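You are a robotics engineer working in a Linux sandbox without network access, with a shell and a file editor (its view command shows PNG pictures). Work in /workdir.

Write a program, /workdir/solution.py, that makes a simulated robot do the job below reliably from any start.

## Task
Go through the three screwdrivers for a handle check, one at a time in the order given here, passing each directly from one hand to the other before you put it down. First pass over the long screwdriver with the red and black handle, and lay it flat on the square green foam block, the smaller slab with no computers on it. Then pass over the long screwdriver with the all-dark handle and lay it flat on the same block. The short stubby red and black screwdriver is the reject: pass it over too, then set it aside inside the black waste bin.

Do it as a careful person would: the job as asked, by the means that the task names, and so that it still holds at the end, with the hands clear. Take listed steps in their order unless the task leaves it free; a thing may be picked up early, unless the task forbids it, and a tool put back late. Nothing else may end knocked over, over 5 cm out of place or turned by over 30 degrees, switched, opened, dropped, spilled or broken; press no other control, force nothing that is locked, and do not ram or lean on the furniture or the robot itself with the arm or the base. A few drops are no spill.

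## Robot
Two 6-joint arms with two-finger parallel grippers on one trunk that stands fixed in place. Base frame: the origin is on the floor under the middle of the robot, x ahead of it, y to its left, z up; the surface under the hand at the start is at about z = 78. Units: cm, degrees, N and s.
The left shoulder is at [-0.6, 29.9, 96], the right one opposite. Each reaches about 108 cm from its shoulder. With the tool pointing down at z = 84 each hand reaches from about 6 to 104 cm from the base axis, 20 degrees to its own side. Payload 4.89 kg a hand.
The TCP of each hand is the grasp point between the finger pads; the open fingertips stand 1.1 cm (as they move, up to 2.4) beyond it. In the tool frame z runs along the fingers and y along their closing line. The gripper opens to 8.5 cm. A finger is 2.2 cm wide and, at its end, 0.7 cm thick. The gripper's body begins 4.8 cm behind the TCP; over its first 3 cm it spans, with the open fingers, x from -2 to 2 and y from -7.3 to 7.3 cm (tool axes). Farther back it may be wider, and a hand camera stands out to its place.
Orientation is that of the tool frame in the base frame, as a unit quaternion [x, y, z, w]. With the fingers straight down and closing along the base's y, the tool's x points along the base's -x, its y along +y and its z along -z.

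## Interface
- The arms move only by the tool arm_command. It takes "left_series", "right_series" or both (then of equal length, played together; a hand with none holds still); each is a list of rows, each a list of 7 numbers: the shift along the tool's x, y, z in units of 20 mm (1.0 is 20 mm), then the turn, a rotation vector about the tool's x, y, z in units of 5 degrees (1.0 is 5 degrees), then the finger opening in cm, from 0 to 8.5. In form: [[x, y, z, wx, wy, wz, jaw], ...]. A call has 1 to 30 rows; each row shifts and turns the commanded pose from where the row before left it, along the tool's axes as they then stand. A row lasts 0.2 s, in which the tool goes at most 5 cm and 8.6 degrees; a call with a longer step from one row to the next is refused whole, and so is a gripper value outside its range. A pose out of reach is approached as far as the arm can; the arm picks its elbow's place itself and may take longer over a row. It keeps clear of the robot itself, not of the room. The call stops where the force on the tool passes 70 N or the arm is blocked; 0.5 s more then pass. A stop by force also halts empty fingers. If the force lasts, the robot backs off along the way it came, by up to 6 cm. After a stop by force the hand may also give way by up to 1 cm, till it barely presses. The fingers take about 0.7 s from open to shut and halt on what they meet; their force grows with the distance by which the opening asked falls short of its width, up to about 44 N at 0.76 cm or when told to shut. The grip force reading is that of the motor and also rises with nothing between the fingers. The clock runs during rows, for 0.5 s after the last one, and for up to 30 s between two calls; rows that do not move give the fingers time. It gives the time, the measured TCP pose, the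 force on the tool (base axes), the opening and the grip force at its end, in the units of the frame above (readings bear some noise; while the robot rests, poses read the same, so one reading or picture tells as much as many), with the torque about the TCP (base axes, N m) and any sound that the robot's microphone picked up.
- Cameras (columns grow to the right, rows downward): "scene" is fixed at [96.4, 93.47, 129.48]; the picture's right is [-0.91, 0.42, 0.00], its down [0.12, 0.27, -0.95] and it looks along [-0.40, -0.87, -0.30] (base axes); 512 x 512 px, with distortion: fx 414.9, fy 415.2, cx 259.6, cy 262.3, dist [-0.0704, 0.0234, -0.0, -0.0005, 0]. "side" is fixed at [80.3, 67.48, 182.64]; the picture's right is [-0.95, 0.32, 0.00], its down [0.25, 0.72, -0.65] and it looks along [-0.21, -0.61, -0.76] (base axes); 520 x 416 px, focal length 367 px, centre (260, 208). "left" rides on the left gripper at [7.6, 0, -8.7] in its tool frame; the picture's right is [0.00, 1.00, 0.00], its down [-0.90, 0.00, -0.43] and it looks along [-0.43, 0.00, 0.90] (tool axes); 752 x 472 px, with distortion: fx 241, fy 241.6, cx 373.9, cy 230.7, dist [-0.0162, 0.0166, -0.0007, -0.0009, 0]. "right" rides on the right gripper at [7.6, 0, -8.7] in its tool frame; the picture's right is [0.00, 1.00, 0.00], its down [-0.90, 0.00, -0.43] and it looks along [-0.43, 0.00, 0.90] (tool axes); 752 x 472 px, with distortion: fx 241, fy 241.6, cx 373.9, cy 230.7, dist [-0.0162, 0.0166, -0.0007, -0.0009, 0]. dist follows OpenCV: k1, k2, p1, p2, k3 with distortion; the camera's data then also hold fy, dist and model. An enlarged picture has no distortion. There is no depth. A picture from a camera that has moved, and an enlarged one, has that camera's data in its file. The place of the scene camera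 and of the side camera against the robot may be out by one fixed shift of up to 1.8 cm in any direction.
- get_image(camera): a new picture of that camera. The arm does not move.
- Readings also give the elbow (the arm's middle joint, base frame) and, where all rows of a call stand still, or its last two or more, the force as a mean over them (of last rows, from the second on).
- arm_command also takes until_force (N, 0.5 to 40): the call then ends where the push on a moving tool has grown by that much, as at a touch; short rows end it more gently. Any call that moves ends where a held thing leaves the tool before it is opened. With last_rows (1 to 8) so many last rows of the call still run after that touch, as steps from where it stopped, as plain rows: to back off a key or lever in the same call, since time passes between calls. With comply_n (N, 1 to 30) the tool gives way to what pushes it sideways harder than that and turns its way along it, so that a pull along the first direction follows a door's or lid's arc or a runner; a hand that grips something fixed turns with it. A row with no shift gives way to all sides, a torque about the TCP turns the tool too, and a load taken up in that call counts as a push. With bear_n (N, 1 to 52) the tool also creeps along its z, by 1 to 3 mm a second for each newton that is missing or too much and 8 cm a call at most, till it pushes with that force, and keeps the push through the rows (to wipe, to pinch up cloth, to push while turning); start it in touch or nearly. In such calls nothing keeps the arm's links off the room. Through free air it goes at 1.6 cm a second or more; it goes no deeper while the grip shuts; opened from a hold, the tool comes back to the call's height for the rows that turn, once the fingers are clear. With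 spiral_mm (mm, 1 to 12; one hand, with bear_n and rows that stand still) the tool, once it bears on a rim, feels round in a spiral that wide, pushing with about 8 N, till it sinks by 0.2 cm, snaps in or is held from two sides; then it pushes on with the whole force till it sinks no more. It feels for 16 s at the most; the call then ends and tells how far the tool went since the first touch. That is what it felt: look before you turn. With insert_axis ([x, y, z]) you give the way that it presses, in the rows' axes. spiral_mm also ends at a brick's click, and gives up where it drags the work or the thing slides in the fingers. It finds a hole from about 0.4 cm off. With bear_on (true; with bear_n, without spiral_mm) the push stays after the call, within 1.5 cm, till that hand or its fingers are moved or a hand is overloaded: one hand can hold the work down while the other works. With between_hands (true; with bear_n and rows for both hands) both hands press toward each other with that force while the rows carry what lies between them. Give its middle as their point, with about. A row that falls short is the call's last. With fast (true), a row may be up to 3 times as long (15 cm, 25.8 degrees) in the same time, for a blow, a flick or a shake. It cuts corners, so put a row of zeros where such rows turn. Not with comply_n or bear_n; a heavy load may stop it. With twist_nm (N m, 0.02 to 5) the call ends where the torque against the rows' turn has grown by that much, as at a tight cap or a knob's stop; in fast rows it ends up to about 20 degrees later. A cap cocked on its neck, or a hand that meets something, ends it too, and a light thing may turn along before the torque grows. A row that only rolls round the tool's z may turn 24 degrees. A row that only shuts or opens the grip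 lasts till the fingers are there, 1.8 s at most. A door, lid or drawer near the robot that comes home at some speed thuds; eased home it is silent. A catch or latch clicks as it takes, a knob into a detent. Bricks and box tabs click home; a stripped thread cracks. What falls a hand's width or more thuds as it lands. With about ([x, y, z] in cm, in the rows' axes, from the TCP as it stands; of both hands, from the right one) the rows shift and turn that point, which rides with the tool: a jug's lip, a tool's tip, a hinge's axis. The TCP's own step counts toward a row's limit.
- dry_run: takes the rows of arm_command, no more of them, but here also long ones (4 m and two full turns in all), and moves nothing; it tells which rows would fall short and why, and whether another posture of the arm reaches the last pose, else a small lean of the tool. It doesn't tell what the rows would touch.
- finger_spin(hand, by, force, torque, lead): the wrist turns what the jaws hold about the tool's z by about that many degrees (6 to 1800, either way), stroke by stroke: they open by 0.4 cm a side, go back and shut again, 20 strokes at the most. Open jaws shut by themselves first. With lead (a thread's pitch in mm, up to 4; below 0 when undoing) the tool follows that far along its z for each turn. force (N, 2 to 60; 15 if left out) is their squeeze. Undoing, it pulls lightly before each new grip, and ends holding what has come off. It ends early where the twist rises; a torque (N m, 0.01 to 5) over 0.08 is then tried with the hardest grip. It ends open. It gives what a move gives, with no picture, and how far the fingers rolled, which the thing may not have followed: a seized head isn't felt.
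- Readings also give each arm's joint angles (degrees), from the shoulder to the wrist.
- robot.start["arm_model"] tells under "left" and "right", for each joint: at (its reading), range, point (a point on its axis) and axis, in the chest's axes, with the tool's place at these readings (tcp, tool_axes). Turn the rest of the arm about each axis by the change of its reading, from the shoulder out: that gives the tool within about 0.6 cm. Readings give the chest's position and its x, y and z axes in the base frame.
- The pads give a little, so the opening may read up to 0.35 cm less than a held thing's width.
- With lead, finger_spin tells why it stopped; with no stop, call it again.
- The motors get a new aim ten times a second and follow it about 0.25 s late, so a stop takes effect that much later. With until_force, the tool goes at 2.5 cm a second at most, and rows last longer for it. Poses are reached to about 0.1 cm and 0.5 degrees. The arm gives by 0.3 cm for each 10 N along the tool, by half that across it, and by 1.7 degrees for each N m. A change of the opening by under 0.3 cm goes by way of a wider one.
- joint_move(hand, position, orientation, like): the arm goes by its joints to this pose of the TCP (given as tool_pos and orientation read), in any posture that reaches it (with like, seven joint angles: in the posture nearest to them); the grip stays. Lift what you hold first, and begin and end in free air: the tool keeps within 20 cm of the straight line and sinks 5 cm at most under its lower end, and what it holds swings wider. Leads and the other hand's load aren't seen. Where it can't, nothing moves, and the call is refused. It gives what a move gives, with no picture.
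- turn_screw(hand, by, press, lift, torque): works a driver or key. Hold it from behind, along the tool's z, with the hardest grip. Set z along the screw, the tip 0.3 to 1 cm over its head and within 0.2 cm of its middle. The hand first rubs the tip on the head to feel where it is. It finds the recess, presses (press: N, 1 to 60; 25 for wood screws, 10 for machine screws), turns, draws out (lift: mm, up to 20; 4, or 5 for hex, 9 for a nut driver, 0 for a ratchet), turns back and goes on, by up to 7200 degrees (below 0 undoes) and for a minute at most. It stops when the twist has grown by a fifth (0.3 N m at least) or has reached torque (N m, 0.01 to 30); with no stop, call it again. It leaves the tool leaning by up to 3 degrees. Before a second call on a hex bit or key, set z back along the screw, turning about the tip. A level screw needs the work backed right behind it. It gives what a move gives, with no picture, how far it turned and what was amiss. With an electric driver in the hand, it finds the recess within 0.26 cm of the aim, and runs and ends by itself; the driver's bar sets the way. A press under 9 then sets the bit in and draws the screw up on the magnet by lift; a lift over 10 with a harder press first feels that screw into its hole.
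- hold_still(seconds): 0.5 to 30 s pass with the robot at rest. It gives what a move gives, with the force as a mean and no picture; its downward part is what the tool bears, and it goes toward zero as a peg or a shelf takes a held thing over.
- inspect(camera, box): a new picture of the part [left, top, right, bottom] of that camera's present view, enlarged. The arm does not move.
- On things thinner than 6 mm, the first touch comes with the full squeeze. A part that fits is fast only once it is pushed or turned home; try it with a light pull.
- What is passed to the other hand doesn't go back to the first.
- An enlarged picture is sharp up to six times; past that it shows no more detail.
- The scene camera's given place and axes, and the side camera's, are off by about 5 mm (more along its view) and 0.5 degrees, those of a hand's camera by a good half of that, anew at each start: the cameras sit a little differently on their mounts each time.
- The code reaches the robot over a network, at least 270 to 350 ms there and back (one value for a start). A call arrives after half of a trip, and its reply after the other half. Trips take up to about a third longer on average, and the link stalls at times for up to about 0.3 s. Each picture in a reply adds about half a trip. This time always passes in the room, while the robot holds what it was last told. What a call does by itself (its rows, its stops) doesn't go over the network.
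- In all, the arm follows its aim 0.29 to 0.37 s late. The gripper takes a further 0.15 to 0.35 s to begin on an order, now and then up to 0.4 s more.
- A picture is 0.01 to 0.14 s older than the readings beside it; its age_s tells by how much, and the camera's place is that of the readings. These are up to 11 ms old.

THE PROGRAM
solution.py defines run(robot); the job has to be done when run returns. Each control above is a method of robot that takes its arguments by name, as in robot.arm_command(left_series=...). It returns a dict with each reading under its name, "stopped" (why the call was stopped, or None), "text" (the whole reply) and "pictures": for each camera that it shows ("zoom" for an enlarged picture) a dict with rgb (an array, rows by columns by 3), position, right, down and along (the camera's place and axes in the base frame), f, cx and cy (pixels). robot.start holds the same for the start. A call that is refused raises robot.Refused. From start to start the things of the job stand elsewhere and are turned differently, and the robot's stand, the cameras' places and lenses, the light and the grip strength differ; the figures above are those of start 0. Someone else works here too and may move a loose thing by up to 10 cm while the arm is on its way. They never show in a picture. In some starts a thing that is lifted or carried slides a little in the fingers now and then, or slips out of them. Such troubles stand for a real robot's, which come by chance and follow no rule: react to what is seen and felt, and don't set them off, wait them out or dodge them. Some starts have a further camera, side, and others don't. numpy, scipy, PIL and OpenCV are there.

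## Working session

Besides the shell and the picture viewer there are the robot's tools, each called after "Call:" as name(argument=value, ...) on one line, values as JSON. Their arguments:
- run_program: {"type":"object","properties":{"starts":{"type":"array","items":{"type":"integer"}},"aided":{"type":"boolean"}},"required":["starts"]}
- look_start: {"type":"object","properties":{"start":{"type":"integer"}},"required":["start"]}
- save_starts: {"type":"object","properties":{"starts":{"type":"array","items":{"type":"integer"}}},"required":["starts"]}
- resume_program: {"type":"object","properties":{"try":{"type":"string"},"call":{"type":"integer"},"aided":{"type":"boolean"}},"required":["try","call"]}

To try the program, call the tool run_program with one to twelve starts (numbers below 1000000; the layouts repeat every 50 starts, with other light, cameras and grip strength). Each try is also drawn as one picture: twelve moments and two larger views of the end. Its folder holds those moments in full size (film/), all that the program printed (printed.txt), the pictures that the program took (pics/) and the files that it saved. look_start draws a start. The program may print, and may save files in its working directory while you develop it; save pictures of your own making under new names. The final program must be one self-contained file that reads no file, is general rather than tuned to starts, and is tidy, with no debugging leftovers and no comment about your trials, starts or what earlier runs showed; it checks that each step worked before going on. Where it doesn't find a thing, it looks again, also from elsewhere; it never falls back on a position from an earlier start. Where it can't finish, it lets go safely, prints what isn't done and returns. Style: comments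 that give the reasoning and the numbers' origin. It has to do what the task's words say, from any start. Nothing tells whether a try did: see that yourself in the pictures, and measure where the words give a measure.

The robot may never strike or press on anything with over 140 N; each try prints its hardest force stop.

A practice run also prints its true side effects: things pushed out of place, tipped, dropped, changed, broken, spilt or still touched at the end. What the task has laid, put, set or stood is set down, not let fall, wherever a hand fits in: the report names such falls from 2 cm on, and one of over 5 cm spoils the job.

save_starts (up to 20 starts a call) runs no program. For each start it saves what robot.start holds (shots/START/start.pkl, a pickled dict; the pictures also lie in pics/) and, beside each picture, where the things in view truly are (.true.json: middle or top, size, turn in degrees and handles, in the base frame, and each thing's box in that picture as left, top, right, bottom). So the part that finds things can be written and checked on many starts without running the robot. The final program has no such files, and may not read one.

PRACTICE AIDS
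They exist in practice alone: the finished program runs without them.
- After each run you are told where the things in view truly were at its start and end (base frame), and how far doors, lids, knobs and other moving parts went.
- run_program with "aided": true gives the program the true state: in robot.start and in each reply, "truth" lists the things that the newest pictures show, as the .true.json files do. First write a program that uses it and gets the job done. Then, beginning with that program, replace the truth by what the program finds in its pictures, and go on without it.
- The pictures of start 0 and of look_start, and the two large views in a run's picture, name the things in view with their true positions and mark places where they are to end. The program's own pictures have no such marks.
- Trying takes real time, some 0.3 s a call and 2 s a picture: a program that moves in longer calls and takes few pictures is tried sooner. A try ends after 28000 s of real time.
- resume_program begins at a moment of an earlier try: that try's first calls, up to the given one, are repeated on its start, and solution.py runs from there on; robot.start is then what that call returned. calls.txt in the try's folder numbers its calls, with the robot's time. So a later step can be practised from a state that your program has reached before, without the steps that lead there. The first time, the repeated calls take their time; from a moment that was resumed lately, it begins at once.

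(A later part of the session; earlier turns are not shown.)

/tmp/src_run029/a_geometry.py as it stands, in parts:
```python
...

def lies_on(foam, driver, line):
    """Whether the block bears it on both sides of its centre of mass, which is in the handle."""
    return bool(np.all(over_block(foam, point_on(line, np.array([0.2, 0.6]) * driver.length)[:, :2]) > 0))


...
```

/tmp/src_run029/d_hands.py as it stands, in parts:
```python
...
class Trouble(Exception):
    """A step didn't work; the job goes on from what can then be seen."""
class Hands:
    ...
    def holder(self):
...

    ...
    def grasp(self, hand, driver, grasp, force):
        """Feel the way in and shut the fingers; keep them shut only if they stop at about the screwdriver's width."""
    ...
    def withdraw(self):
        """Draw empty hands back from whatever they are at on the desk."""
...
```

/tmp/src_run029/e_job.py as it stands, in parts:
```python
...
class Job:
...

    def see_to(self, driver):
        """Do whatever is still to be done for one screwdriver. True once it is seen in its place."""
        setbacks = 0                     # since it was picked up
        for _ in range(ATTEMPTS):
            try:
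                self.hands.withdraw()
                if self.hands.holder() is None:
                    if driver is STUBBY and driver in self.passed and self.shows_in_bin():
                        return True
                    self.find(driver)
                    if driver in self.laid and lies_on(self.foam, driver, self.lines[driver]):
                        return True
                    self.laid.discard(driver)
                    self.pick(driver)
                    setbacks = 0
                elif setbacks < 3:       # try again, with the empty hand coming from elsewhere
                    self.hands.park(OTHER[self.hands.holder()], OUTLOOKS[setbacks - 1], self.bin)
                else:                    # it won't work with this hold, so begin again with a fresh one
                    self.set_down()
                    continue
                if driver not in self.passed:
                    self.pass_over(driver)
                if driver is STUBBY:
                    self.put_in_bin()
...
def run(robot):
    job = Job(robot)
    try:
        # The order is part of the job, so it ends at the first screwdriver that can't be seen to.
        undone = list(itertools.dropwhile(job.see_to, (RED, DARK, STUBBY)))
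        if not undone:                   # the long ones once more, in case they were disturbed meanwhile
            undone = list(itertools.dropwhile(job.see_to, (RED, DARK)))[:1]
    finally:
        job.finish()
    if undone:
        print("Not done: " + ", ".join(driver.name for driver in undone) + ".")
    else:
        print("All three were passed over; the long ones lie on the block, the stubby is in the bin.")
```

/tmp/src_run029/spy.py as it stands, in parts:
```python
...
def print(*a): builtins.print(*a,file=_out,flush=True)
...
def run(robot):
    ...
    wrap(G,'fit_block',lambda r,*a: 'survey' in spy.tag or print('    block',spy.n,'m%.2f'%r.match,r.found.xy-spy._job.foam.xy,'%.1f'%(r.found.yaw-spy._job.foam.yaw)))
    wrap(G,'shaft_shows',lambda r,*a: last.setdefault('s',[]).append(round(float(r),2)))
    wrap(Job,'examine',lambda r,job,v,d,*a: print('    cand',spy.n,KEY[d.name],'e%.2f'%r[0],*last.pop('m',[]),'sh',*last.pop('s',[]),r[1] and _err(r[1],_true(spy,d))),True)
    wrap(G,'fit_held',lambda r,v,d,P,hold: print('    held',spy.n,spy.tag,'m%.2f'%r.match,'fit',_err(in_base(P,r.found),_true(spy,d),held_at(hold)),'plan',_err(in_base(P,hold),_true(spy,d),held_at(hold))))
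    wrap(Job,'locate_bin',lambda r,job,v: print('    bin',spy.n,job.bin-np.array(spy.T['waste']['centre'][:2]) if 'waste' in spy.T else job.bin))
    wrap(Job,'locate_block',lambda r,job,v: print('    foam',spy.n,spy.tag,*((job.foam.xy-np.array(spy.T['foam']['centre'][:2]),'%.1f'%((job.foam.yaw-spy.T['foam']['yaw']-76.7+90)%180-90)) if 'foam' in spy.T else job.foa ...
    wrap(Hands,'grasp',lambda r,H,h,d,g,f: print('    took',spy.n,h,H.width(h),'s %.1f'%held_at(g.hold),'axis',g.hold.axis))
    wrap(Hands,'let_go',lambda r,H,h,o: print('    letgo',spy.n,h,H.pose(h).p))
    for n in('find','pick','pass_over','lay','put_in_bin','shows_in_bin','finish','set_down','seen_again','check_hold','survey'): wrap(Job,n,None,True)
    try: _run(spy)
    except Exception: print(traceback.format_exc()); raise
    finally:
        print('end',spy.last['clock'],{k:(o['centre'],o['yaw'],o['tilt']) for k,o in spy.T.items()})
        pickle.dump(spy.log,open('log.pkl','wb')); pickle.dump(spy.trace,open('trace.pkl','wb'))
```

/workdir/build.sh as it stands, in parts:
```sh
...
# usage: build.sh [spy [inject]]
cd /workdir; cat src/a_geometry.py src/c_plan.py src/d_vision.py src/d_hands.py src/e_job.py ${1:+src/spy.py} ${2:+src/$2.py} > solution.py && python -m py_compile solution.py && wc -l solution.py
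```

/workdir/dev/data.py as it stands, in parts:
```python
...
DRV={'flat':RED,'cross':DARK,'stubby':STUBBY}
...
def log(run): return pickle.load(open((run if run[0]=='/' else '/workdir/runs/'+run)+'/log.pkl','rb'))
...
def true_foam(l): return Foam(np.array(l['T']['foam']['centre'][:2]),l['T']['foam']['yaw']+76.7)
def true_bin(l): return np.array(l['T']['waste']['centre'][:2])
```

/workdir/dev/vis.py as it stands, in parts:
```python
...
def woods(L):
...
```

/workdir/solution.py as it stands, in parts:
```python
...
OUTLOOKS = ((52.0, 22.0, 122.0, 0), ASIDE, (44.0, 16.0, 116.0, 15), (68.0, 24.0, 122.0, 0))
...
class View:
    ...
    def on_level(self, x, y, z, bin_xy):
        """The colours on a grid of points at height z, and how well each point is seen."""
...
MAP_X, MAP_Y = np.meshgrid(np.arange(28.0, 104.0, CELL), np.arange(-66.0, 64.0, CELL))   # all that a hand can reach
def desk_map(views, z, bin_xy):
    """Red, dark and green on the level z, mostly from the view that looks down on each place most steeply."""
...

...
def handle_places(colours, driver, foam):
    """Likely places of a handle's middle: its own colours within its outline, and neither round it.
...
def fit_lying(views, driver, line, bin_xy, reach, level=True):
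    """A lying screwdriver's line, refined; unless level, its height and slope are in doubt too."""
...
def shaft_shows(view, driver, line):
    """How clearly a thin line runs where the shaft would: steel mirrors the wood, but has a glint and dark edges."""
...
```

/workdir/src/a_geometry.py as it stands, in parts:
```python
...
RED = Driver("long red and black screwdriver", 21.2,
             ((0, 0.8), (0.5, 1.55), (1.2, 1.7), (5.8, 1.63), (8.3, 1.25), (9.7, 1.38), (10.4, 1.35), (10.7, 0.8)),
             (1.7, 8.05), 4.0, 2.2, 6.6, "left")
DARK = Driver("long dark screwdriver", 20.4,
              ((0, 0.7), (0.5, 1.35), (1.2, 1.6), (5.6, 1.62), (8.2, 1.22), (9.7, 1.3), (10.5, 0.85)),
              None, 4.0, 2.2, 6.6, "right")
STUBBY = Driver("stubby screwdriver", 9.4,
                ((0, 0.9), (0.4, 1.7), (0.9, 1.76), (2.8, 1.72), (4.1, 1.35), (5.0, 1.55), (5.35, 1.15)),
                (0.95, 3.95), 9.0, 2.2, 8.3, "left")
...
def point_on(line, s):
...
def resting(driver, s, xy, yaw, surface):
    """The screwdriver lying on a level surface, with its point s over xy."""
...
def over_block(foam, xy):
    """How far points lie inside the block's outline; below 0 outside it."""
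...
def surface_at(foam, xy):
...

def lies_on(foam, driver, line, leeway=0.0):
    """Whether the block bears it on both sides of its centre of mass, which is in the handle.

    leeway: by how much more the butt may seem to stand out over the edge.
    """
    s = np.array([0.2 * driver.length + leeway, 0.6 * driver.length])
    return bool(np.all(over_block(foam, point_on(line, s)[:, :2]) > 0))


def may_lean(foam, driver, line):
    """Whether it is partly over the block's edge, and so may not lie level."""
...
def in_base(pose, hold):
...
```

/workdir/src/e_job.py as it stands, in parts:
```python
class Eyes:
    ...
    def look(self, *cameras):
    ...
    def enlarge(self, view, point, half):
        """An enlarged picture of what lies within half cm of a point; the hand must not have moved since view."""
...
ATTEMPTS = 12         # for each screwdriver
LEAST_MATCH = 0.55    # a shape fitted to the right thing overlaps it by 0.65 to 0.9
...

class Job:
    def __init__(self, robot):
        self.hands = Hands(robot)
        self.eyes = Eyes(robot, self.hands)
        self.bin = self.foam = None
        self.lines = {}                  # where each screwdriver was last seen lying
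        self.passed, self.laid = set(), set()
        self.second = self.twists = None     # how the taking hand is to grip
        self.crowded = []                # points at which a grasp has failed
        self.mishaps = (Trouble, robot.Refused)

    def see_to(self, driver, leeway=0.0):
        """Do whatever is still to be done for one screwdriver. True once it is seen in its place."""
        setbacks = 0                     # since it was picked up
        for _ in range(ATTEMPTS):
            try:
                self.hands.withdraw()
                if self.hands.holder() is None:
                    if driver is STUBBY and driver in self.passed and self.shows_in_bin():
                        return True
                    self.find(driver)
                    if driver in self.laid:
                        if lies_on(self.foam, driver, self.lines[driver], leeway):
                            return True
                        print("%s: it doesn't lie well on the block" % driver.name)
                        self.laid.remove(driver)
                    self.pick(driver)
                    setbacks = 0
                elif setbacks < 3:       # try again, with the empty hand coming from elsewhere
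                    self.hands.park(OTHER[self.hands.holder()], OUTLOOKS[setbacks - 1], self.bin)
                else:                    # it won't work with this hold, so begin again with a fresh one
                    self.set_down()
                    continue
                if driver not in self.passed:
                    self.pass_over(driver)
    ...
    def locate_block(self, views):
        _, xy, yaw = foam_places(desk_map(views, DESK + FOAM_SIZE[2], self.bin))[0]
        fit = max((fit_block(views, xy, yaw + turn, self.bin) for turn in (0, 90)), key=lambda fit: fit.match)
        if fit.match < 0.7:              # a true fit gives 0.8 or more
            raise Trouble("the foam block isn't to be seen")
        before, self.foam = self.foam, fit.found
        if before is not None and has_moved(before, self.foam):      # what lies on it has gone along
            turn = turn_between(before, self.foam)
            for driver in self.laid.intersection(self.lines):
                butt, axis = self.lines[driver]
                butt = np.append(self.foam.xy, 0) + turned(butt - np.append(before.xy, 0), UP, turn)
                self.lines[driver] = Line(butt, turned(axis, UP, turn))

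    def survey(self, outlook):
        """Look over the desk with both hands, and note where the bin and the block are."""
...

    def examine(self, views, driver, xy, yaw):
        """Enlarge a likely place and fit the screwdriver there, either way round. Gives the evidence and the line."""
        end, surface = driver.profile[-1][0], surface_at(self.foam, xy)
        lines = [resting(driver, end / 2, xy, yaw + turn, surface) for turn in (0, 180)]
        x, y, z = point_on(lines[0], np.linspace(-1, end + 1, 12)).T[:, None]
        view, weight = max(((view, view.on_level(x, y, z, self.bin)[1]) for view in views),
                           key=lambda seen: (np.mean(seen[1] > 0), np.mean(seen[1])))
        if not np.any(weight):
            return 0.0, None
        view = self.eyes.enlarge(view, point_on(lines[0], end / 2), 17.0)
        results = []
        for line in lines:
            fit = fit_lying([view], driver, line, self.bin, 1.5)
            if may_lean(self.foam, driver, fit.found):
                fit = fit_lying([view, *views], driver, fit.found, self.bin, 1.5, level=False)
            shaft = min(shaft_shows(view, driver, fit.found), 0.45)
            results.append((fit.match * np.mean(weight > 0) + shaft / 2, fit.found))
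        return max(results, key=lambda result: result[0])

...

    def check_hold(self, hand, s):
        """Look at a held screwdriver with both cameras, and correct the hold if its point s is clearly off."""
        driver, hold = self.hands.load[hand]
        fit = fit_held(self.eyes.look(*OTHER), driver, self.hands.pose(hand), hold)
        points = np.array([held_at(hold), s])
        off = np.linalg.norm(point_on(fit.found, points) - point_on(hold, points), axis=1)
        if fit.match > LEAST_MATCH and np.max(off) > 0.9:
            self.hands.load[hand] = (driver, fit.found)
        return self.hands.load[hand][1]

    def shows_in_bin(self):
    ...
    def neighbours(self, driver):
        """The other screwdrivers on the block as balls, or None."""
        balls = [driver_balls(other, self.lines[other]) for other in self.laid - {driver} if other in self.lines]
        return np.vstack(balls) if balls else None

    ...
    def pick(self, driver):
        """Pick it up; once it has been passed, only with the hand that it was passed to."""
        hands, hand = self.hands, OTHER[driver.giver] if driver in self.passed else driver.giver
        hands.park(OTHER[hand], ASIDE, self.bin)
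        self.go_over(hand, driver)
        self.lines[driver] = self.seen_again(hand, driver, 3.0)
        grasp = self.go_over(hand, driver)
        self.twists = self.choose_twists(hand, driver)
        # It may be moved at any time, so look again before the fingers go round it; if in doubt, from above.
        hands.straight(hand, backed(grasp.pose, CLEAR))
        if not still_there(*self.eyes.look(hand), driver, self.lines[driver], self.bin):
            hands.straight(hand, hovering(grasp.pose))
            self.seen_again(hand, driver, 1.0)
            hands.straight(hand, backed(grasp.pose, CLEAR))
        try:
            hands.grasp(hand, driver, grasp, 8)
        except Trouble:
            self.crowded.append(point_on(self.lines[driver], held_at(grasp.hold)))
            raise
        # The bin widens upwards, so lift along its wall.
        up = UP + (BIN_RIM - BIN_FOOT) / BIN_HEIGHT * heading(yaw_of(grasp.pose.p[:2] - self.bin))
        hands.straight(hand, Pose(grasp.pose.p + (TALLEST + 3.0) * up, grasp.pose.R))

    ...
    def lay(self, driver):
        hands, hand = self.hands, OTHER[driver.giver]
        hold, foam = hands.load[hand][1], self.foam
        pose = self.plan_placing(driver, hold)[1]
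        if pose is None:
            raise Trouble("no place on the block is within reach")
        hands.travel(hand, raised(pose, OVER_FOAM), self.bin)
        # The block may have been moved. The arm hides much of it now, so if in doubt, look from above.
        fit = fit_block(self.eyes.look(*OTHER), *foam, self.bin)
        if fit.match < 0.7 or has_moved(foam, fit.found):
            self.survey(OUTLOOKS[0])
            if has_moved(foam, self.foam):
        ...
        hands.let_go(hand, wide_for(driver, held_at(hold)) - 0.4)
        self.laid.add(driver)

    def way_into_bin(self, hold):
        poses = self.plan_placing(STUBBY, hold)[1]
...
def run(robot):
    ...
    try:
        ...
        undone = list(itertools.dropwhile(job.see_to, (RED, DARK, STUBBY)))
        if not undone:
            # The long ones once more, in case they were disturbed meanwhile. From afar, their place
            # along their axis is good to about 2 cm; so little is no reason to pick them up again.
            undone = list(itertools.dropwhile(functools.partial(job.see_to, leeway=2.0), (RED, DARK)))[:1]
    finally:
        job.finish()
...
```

View /workdir/dev/m.png

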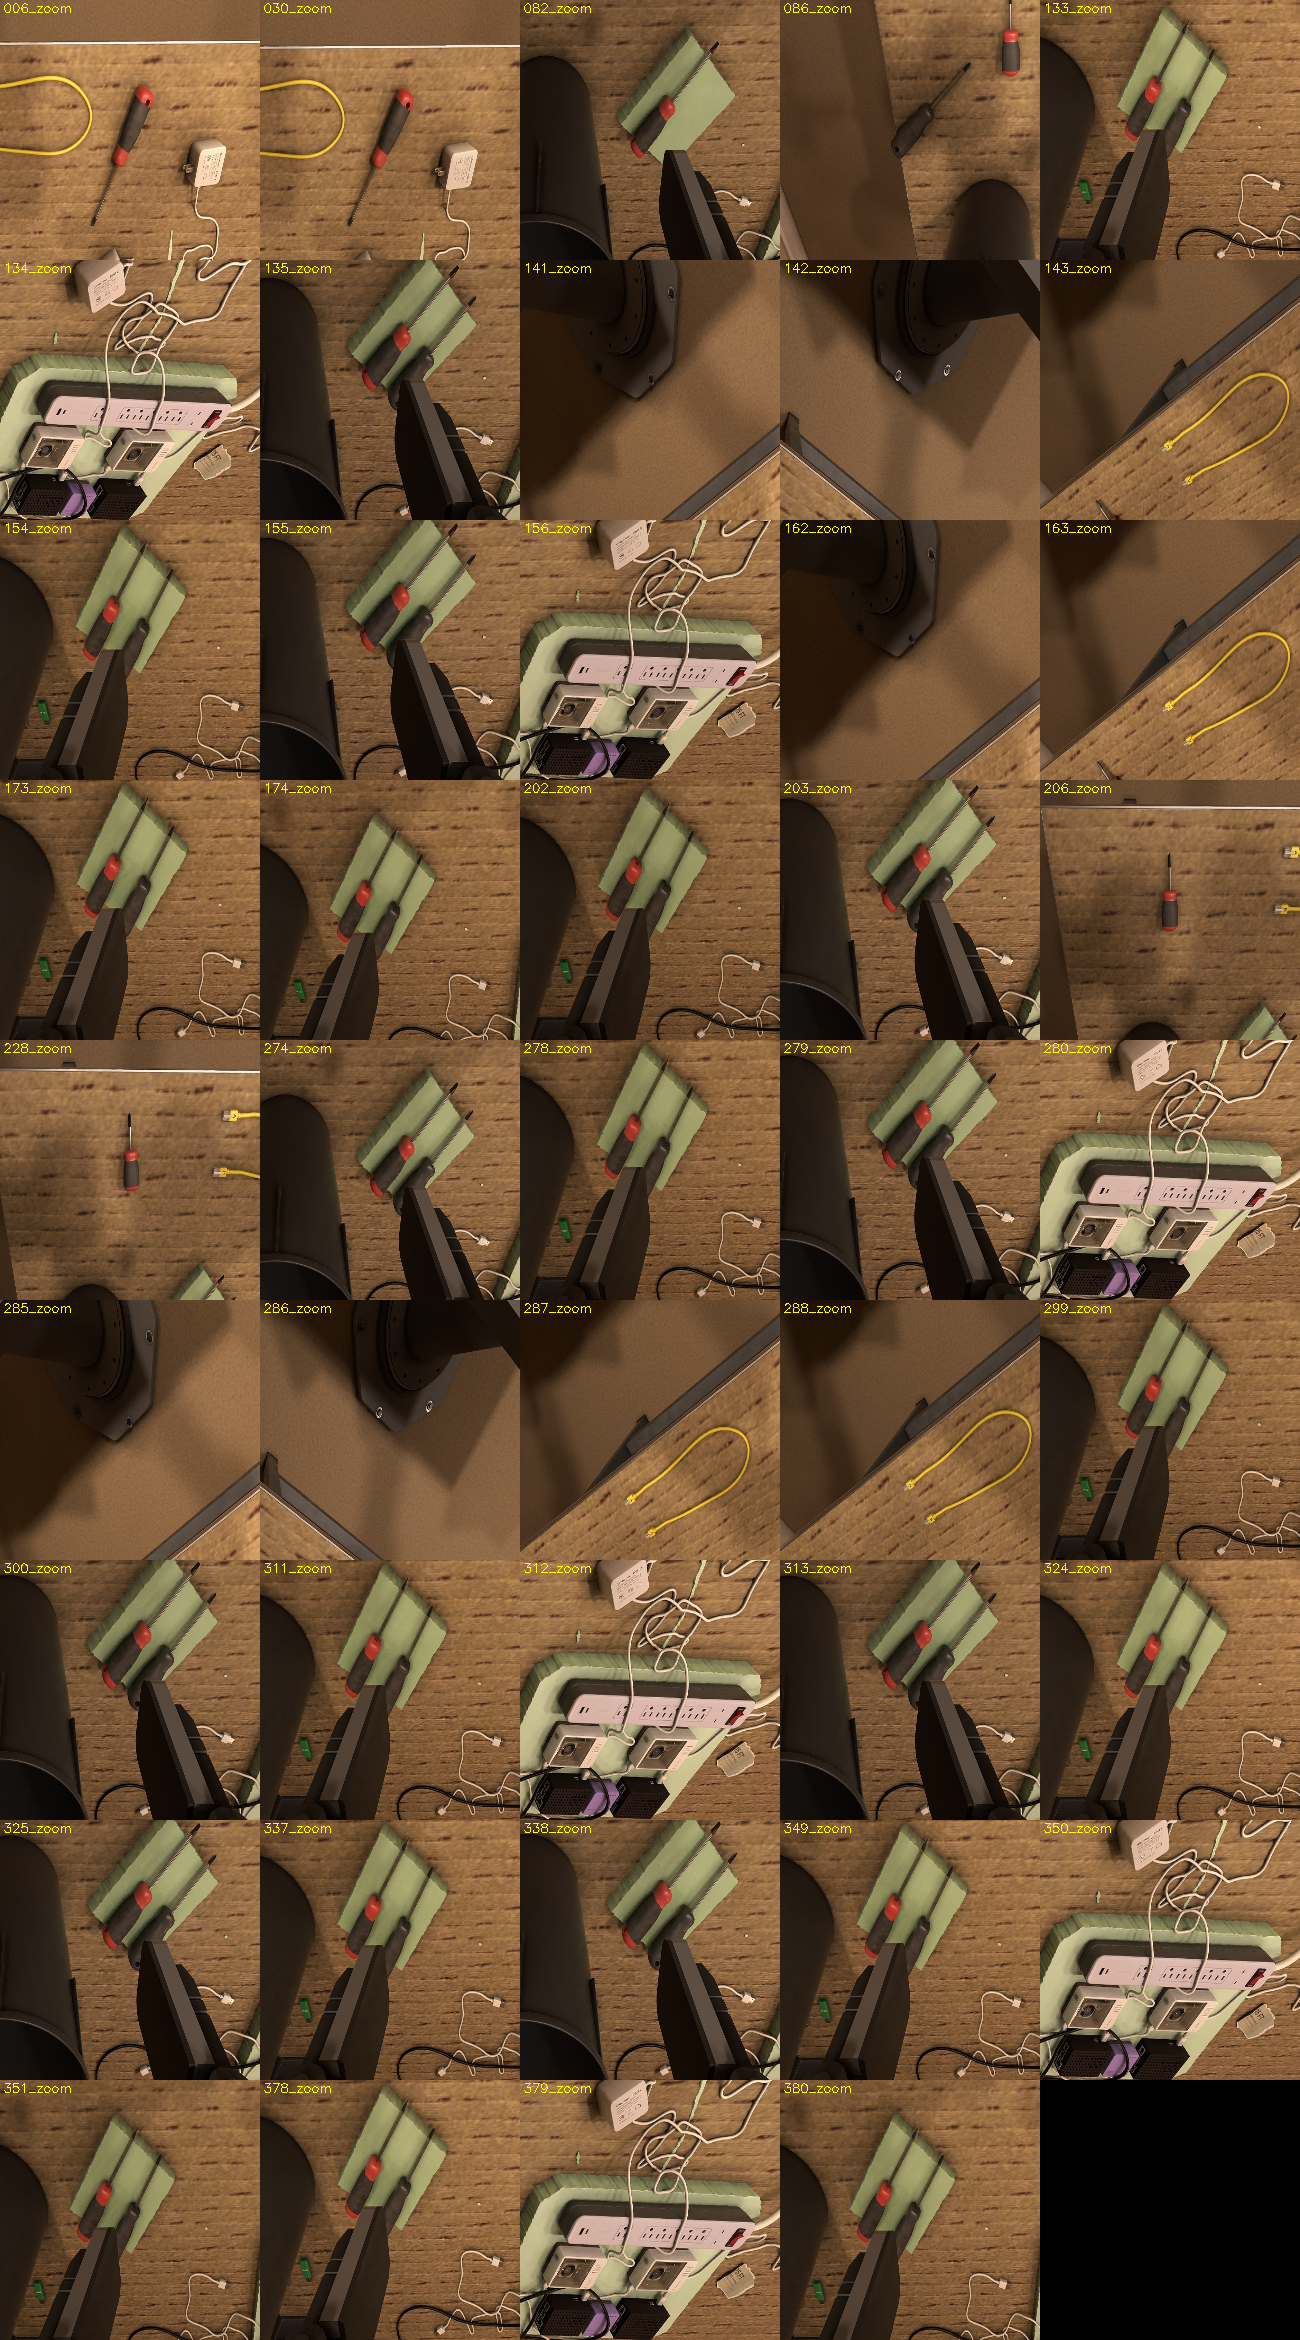

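```bash
cd /workdir && cp -r src /tmp/src_run031 && python - <<'EOF'
def sub(p,a,b):
    s=open(p).read(); assert s.count(a)==1,(p,a,s.count(a)); open(p,'w').write(s.replace(a,b))
G,J='src/a_geometry.py','src/e_job.py'
sub(G,'''def lies_on(foam, driver, line, leeway=0.0):
    """Whether the block bears it on both sides of its centre of mass, which is in the handle.

    leeway: by how much more the butt may seem to stand out over the edge.
    """
    s = np.array([0.2 * driver.length + leeway, 0.6 * driver.length])
    return bool(np.all(over_block(foam, point_on(line, s)[:, :2]) > 0))
''','''def lies_on(foam, driver, line):
    """Whether the block bears it on both sides of its centre of mass, which is in the handle."""
    return bool(np.all(over_block(foam, point_on(line, np.array([0.2, 0.6]) * driver.length)[:, :2]) > 0))
''')
sub(J,'''class Job:
''','''def handle_shift(driver, line, other):
    """How far apart two lines put the places at which the handle is held."""
    s = np.array([0.2, 0.7]) * driver.profile[-1][0]
    return np.max(np.linalg.norm(point_on(line, s) - point_on(other, s), axis=1))


class Job:
''')
sub(J,'''        self.crowded = []                # points at which a grasp has failed
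''','''        self.crowded = []                # points at which a grasp has failed
        self.mistaken = []               # lines that a closer look didn't bear out
''')
s=open(J).read()
sub(J,s[s.index("    def see_to("):s.index("                    self.pick(driver)")],'''    def see_to(self, driver):
        """Do whatever is still to be done for one screwdriver. True once it is seen in its place."""
        setbacks = 0                     # since it was picked up
        for _ in range(ATTEMPTS):
            try:
                self.hands.withdraw()
                if self.hands.holder() is None:
                    if driver is STUBBY and driver in self.passed and self.shows_in_bin():
                        return True
                    if driver in self.laid:
                        if self.shows_on_block(driver):
                            return True
                        print("%s: it doesn't lie as it was laid" % driver.name)
                        self.laid.remove(driver)
                    self.find(driver)
''')
sub(J,"for driver in self.laid.intersection(self.lines):","for driver in self.laid:")
sub(J,"for other in self.laid - {driver} if other in self.lines]","for other in self.laid - {driver}]")
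s=open(J).read()
sub(J,s[s.index("    def examine("):s.index("    def check_hold(")],'''    def surveys(self):
        """The views from one outlook after the other."""
        for outlook in OUTLOOKS:
            try:
                yield self.survey(outlook)
            except Trouble as trouble:
                print("%s; looking from elsewhere" % trouble)

    def sight_of(self, view, driver, line):
        """The share of a handle that nothing hides in a view, and how steeply the view looks down on it."""
        x, y, z = point_on(line, np.linspace(-1, driver.profile[-1][0] + 1, 12)).T[:, None]
        weight = view.on_level(x, y, z, self.bin)[1]
        return np.mean(weight > 0), np.mean(weight)

    def examine(self, views, driver, xy, yaw):
        """Enlarge a likely place and fit the screwdriver there, either way round. Gives the evidence and the line."""
        end, surface = driver.profile[-1][0], surface_at(self.foam, xy)
        lines = [resting(driver, end / 2, xy, yaw + turn, surface) for turn in (0, 180)]
        best = max(views, key=lambda view: self.sight_of(view, driver, lines[0]))
        if not self.sight_of(best, driver, lines[0])[0]:
            return 0.0, None
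        view = self.eyes.enlarge(best, point_on(lines[0], end / 2), 17.0)
        results = []
        for line in lines:
            fit = fit_lying([view], driver, line, self.bin, 1.5)
            if may_lean(self.foam, driver, fit.found):
                fit = fit_lying([view, *views], driver, fit.found, self.bin, 1.5, level=False)
            shaft = min(shaft_shows(view, driver, fit.found), 0.45)
            doubt = 0.2 * sum(handle_shift(driver, fit.found, other) < 2.0 for other in self.mistaken)
            results.append((fit.match * self.sight_of(best, driver, fit.found)[0] + shaft / 2 - doubt, fit.found))
        return max(results, key=lambda result: result[0])

    def find(self, driver):
        """Search the desk for a screwdriver, from other outlooks too if need be.

        The right one gives an evidence of about 1.05, and most else less than 0.8.
        What passes for it all the same is shown up by the closer look before the grasp.
        """
        most = 0.8
        self.lines.pop(driver, None)
        for views in self.surveys():
            colours = desk_map(views, surface_at(self.foam, np.dstack([MAP_X, MAP_Y])) + 1.6, self.bin)
            others = self.neighbours(driver)
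            for _, xy, yaw in handle_places(colours, driver, self.foam):
                if others is not None and np.min(np.linalg.norm(others[:, :2] - xy, axis=1) - others[:, 3]) < 0.5:
                    continue
                evidence, line = self.examine(views, driver, xy, yaw)
                if evidence > most:
                    most, self.lines[driver] = evidence, line
                if most > 0.92:
                    return
        if driver not in self.lines:
            raise Trouble("it isn't to be seen")

    def seen_again(self, views, driver, within):
        """The lying screwdriver as it shows now, or None if that isn't within so many cm of where it was."""
        line = self.lines[driver]
        fit = fit_lying(views, driver, line, self.bin, 1.5, not may_lean(self.foam, driver, line))
        return fit.found if fit.match > LEAST_MATCH and handle_shift(driver, fit.found, line) < within else None

    def shows_on_block(self, driver):
        """Whether it lies where it was laid. That needs no search, so it is enough to see half of the handle."""
        for views in self.surveys():
            views = [view for view in views if self.sight_of(view, driver, self.lines[driver])[0] >= 0.5]
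            line = self.seen_again(views, driver, 3.0)
            if line is not None and lies_on(self.foam, driver, line):
                self.lines[driver] = line
                return True
        return False

''')
sub(J,'''        self.lines[driver] = self.seen_again(hand, driver, 3.0)
''','''        line = self.seen_again(self.eyes.look(hand), driver, 3.0)
        if line is None:
            self.mistaken.append(self.lines[driver])
            raise Trouble("it isn't where it was seen")
        self.lines[driver] = line
''')
sub(J,'''            self.seen_again(hand, driver, 1.0)
''','''            if self.seen_again(self.eyes.look(hand), driver, 1.0) is None:
                raise Trouble("it has been moved")
''')
sub(J,'''        self.laid.add(driver)
''','''        self.laid.add(driver)
        self.lines[driver] = in_base(pose, hold)
''')
sub(J,'''        if not undone:
            # The long ones once more, in case they were disturbed meanwhile. From afar, their place
            # along their axis is good to about 2 cm; so little is no reason to pick them up again.
            undone = list(itertools.dropwhile(functools.partial(job.see_to, leeway=2.0), (RED, DARK)))[:1]
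''','''        if not undone:                   # the long ones once more, in case they were disturbed meanwhile
            undone = list(itertools.dropwhile(job.see_to, (RED, DARK)))[:1]
''')
sub(J,'''        # The bin widens upwards''','''        self.mistaken.clear()
        # The bin widens upwards''')
sub('src/spy.py',"'shows_in_bin',","'shows_in_bin','shows_on_block',")
EOF
./build.sh; awk 'length>120{print FILENAME": "FNR": "length}' solution.py
cd dev; cat > t_confirm.py <<'EOF'
import sys,glob,pickle,os
from vis import *
exec(open('/workdir/src/d_hands.py').read()); exec(open('/workdir/src/e_job.py').read())
rng=np.random.default_rng(0); J=Job.__new__(Job); pos=[]; neg=[]
runs=[r for r in sorted(glob.glob('/workdir/runs/0[23]*')) if os.path.exists(r+'/log.pkl') and '020_' not in r][int(sys.argv[1])::2]
def trial(vs,d,line):
    vs=[v for v in vs if J.sight_of(v,d,line)[0]>=0.5]
    f=fit_lying(vs,d,line,J.bin,1.5,not may_lean(J.foam,d,line)); return len(vs),f
for run in runs:
    L=log(run); W=woods(L); S=[(a,b) for a,b in zip(L,L[1:]) if a['tag'].endswith('survey') and b['n']==a['n']+1 and b['tag']==a['tag'] and abs(a['readings']['left_tool_pos'][0]-52)<1]
    last=S[-1]; J.bin=true_bin(last[1]); J.foam=true_foam(last[1]); vs=[view(l,W) for l in last]; v0=[view(l,W) for l in S[0]]
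    v1=[[view(l,W) for l in s] for s in S if s[1]['T']['flat']['centre'][2]>81 and s[1]['T']['cross']['centre'][2]<81][0]
    for k in ('flat','cross'):
        d=DRV[k]; o=last[1]['T'][k]; T=resting(d,d.length/2,o['centre'][:2],o['yaw'],80.5)
        G=resting(d,5,point_on(T,5)[:2]+rng.uniform(-1.2,1.2,2),o['yaw']+rng.uniform(-6,6),80.5)
        n,f=trial(vs,d,G); pos.append((f.match,n,handle_shift(d,f.found,T),handle_shift(d,f.found,G),lies_on(J.foam,d,f.found),int(run.split('start')[1])))
        n,f=trial(v0 if k=='flat' else v1,d,G); neg.append((f.match,handle_shift(d,f.found,G)))
P=np.array(pos,float); N=np.array(neg); print(len(P),'match',np.percentile(P[:,0],[0,5,50]),'views',np.bincount(P[:,1].astype(int)),'err',np.percentile(P[:,2],[50,95,100]),'shift max',P[:,3].max().round(1),'on',P[:,4].mean())
print(P[np.argsort(P[:,0])[:3]]); print('absent: match',np.percentile(N[:,0],[50,95,100]),'accepted',np.sum((N[:,0]>0.55)&(N[:,1]<3)))
EOF
export OMP_NUM_THREADS=1; (python t_confirm.py 0 > /tmp/g0 2>&1 & python t_confirm.py 1 > /tmp/g1 2>&1; wait); cat /tmp/g0 /tmp/g1
```

```text
1597 solution.py
28 match [0.59 0.61 0.67] views [ 0  7 21] err [0.5  1.   1.17] shift max 2.1 on 1.0
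[[  0.59   2.     0.55   1.73   1.   181.  ]
 [  0.61   2.     0.46   1.35   1.   181.  ]
 [  0.62   2.     0.73   0.65   1.   151.  ]]
absent: match [0.   0.06 0.52] accepted 0
28 match [0.62 0.63 0.68] views [ 0  6 22] err [0.44 0.95 1.16] shift max 1.9 on 1.0
[[  0.62   1.     0.54   0.47   1.   149.  ]
 [  0.63   2.     0.1    1.38   1.   198.  ]
 [  0.64   1.     0.32   0.87   1.   158.  ]]
absent: match [0.   0.41 0.64] accepted 0
```

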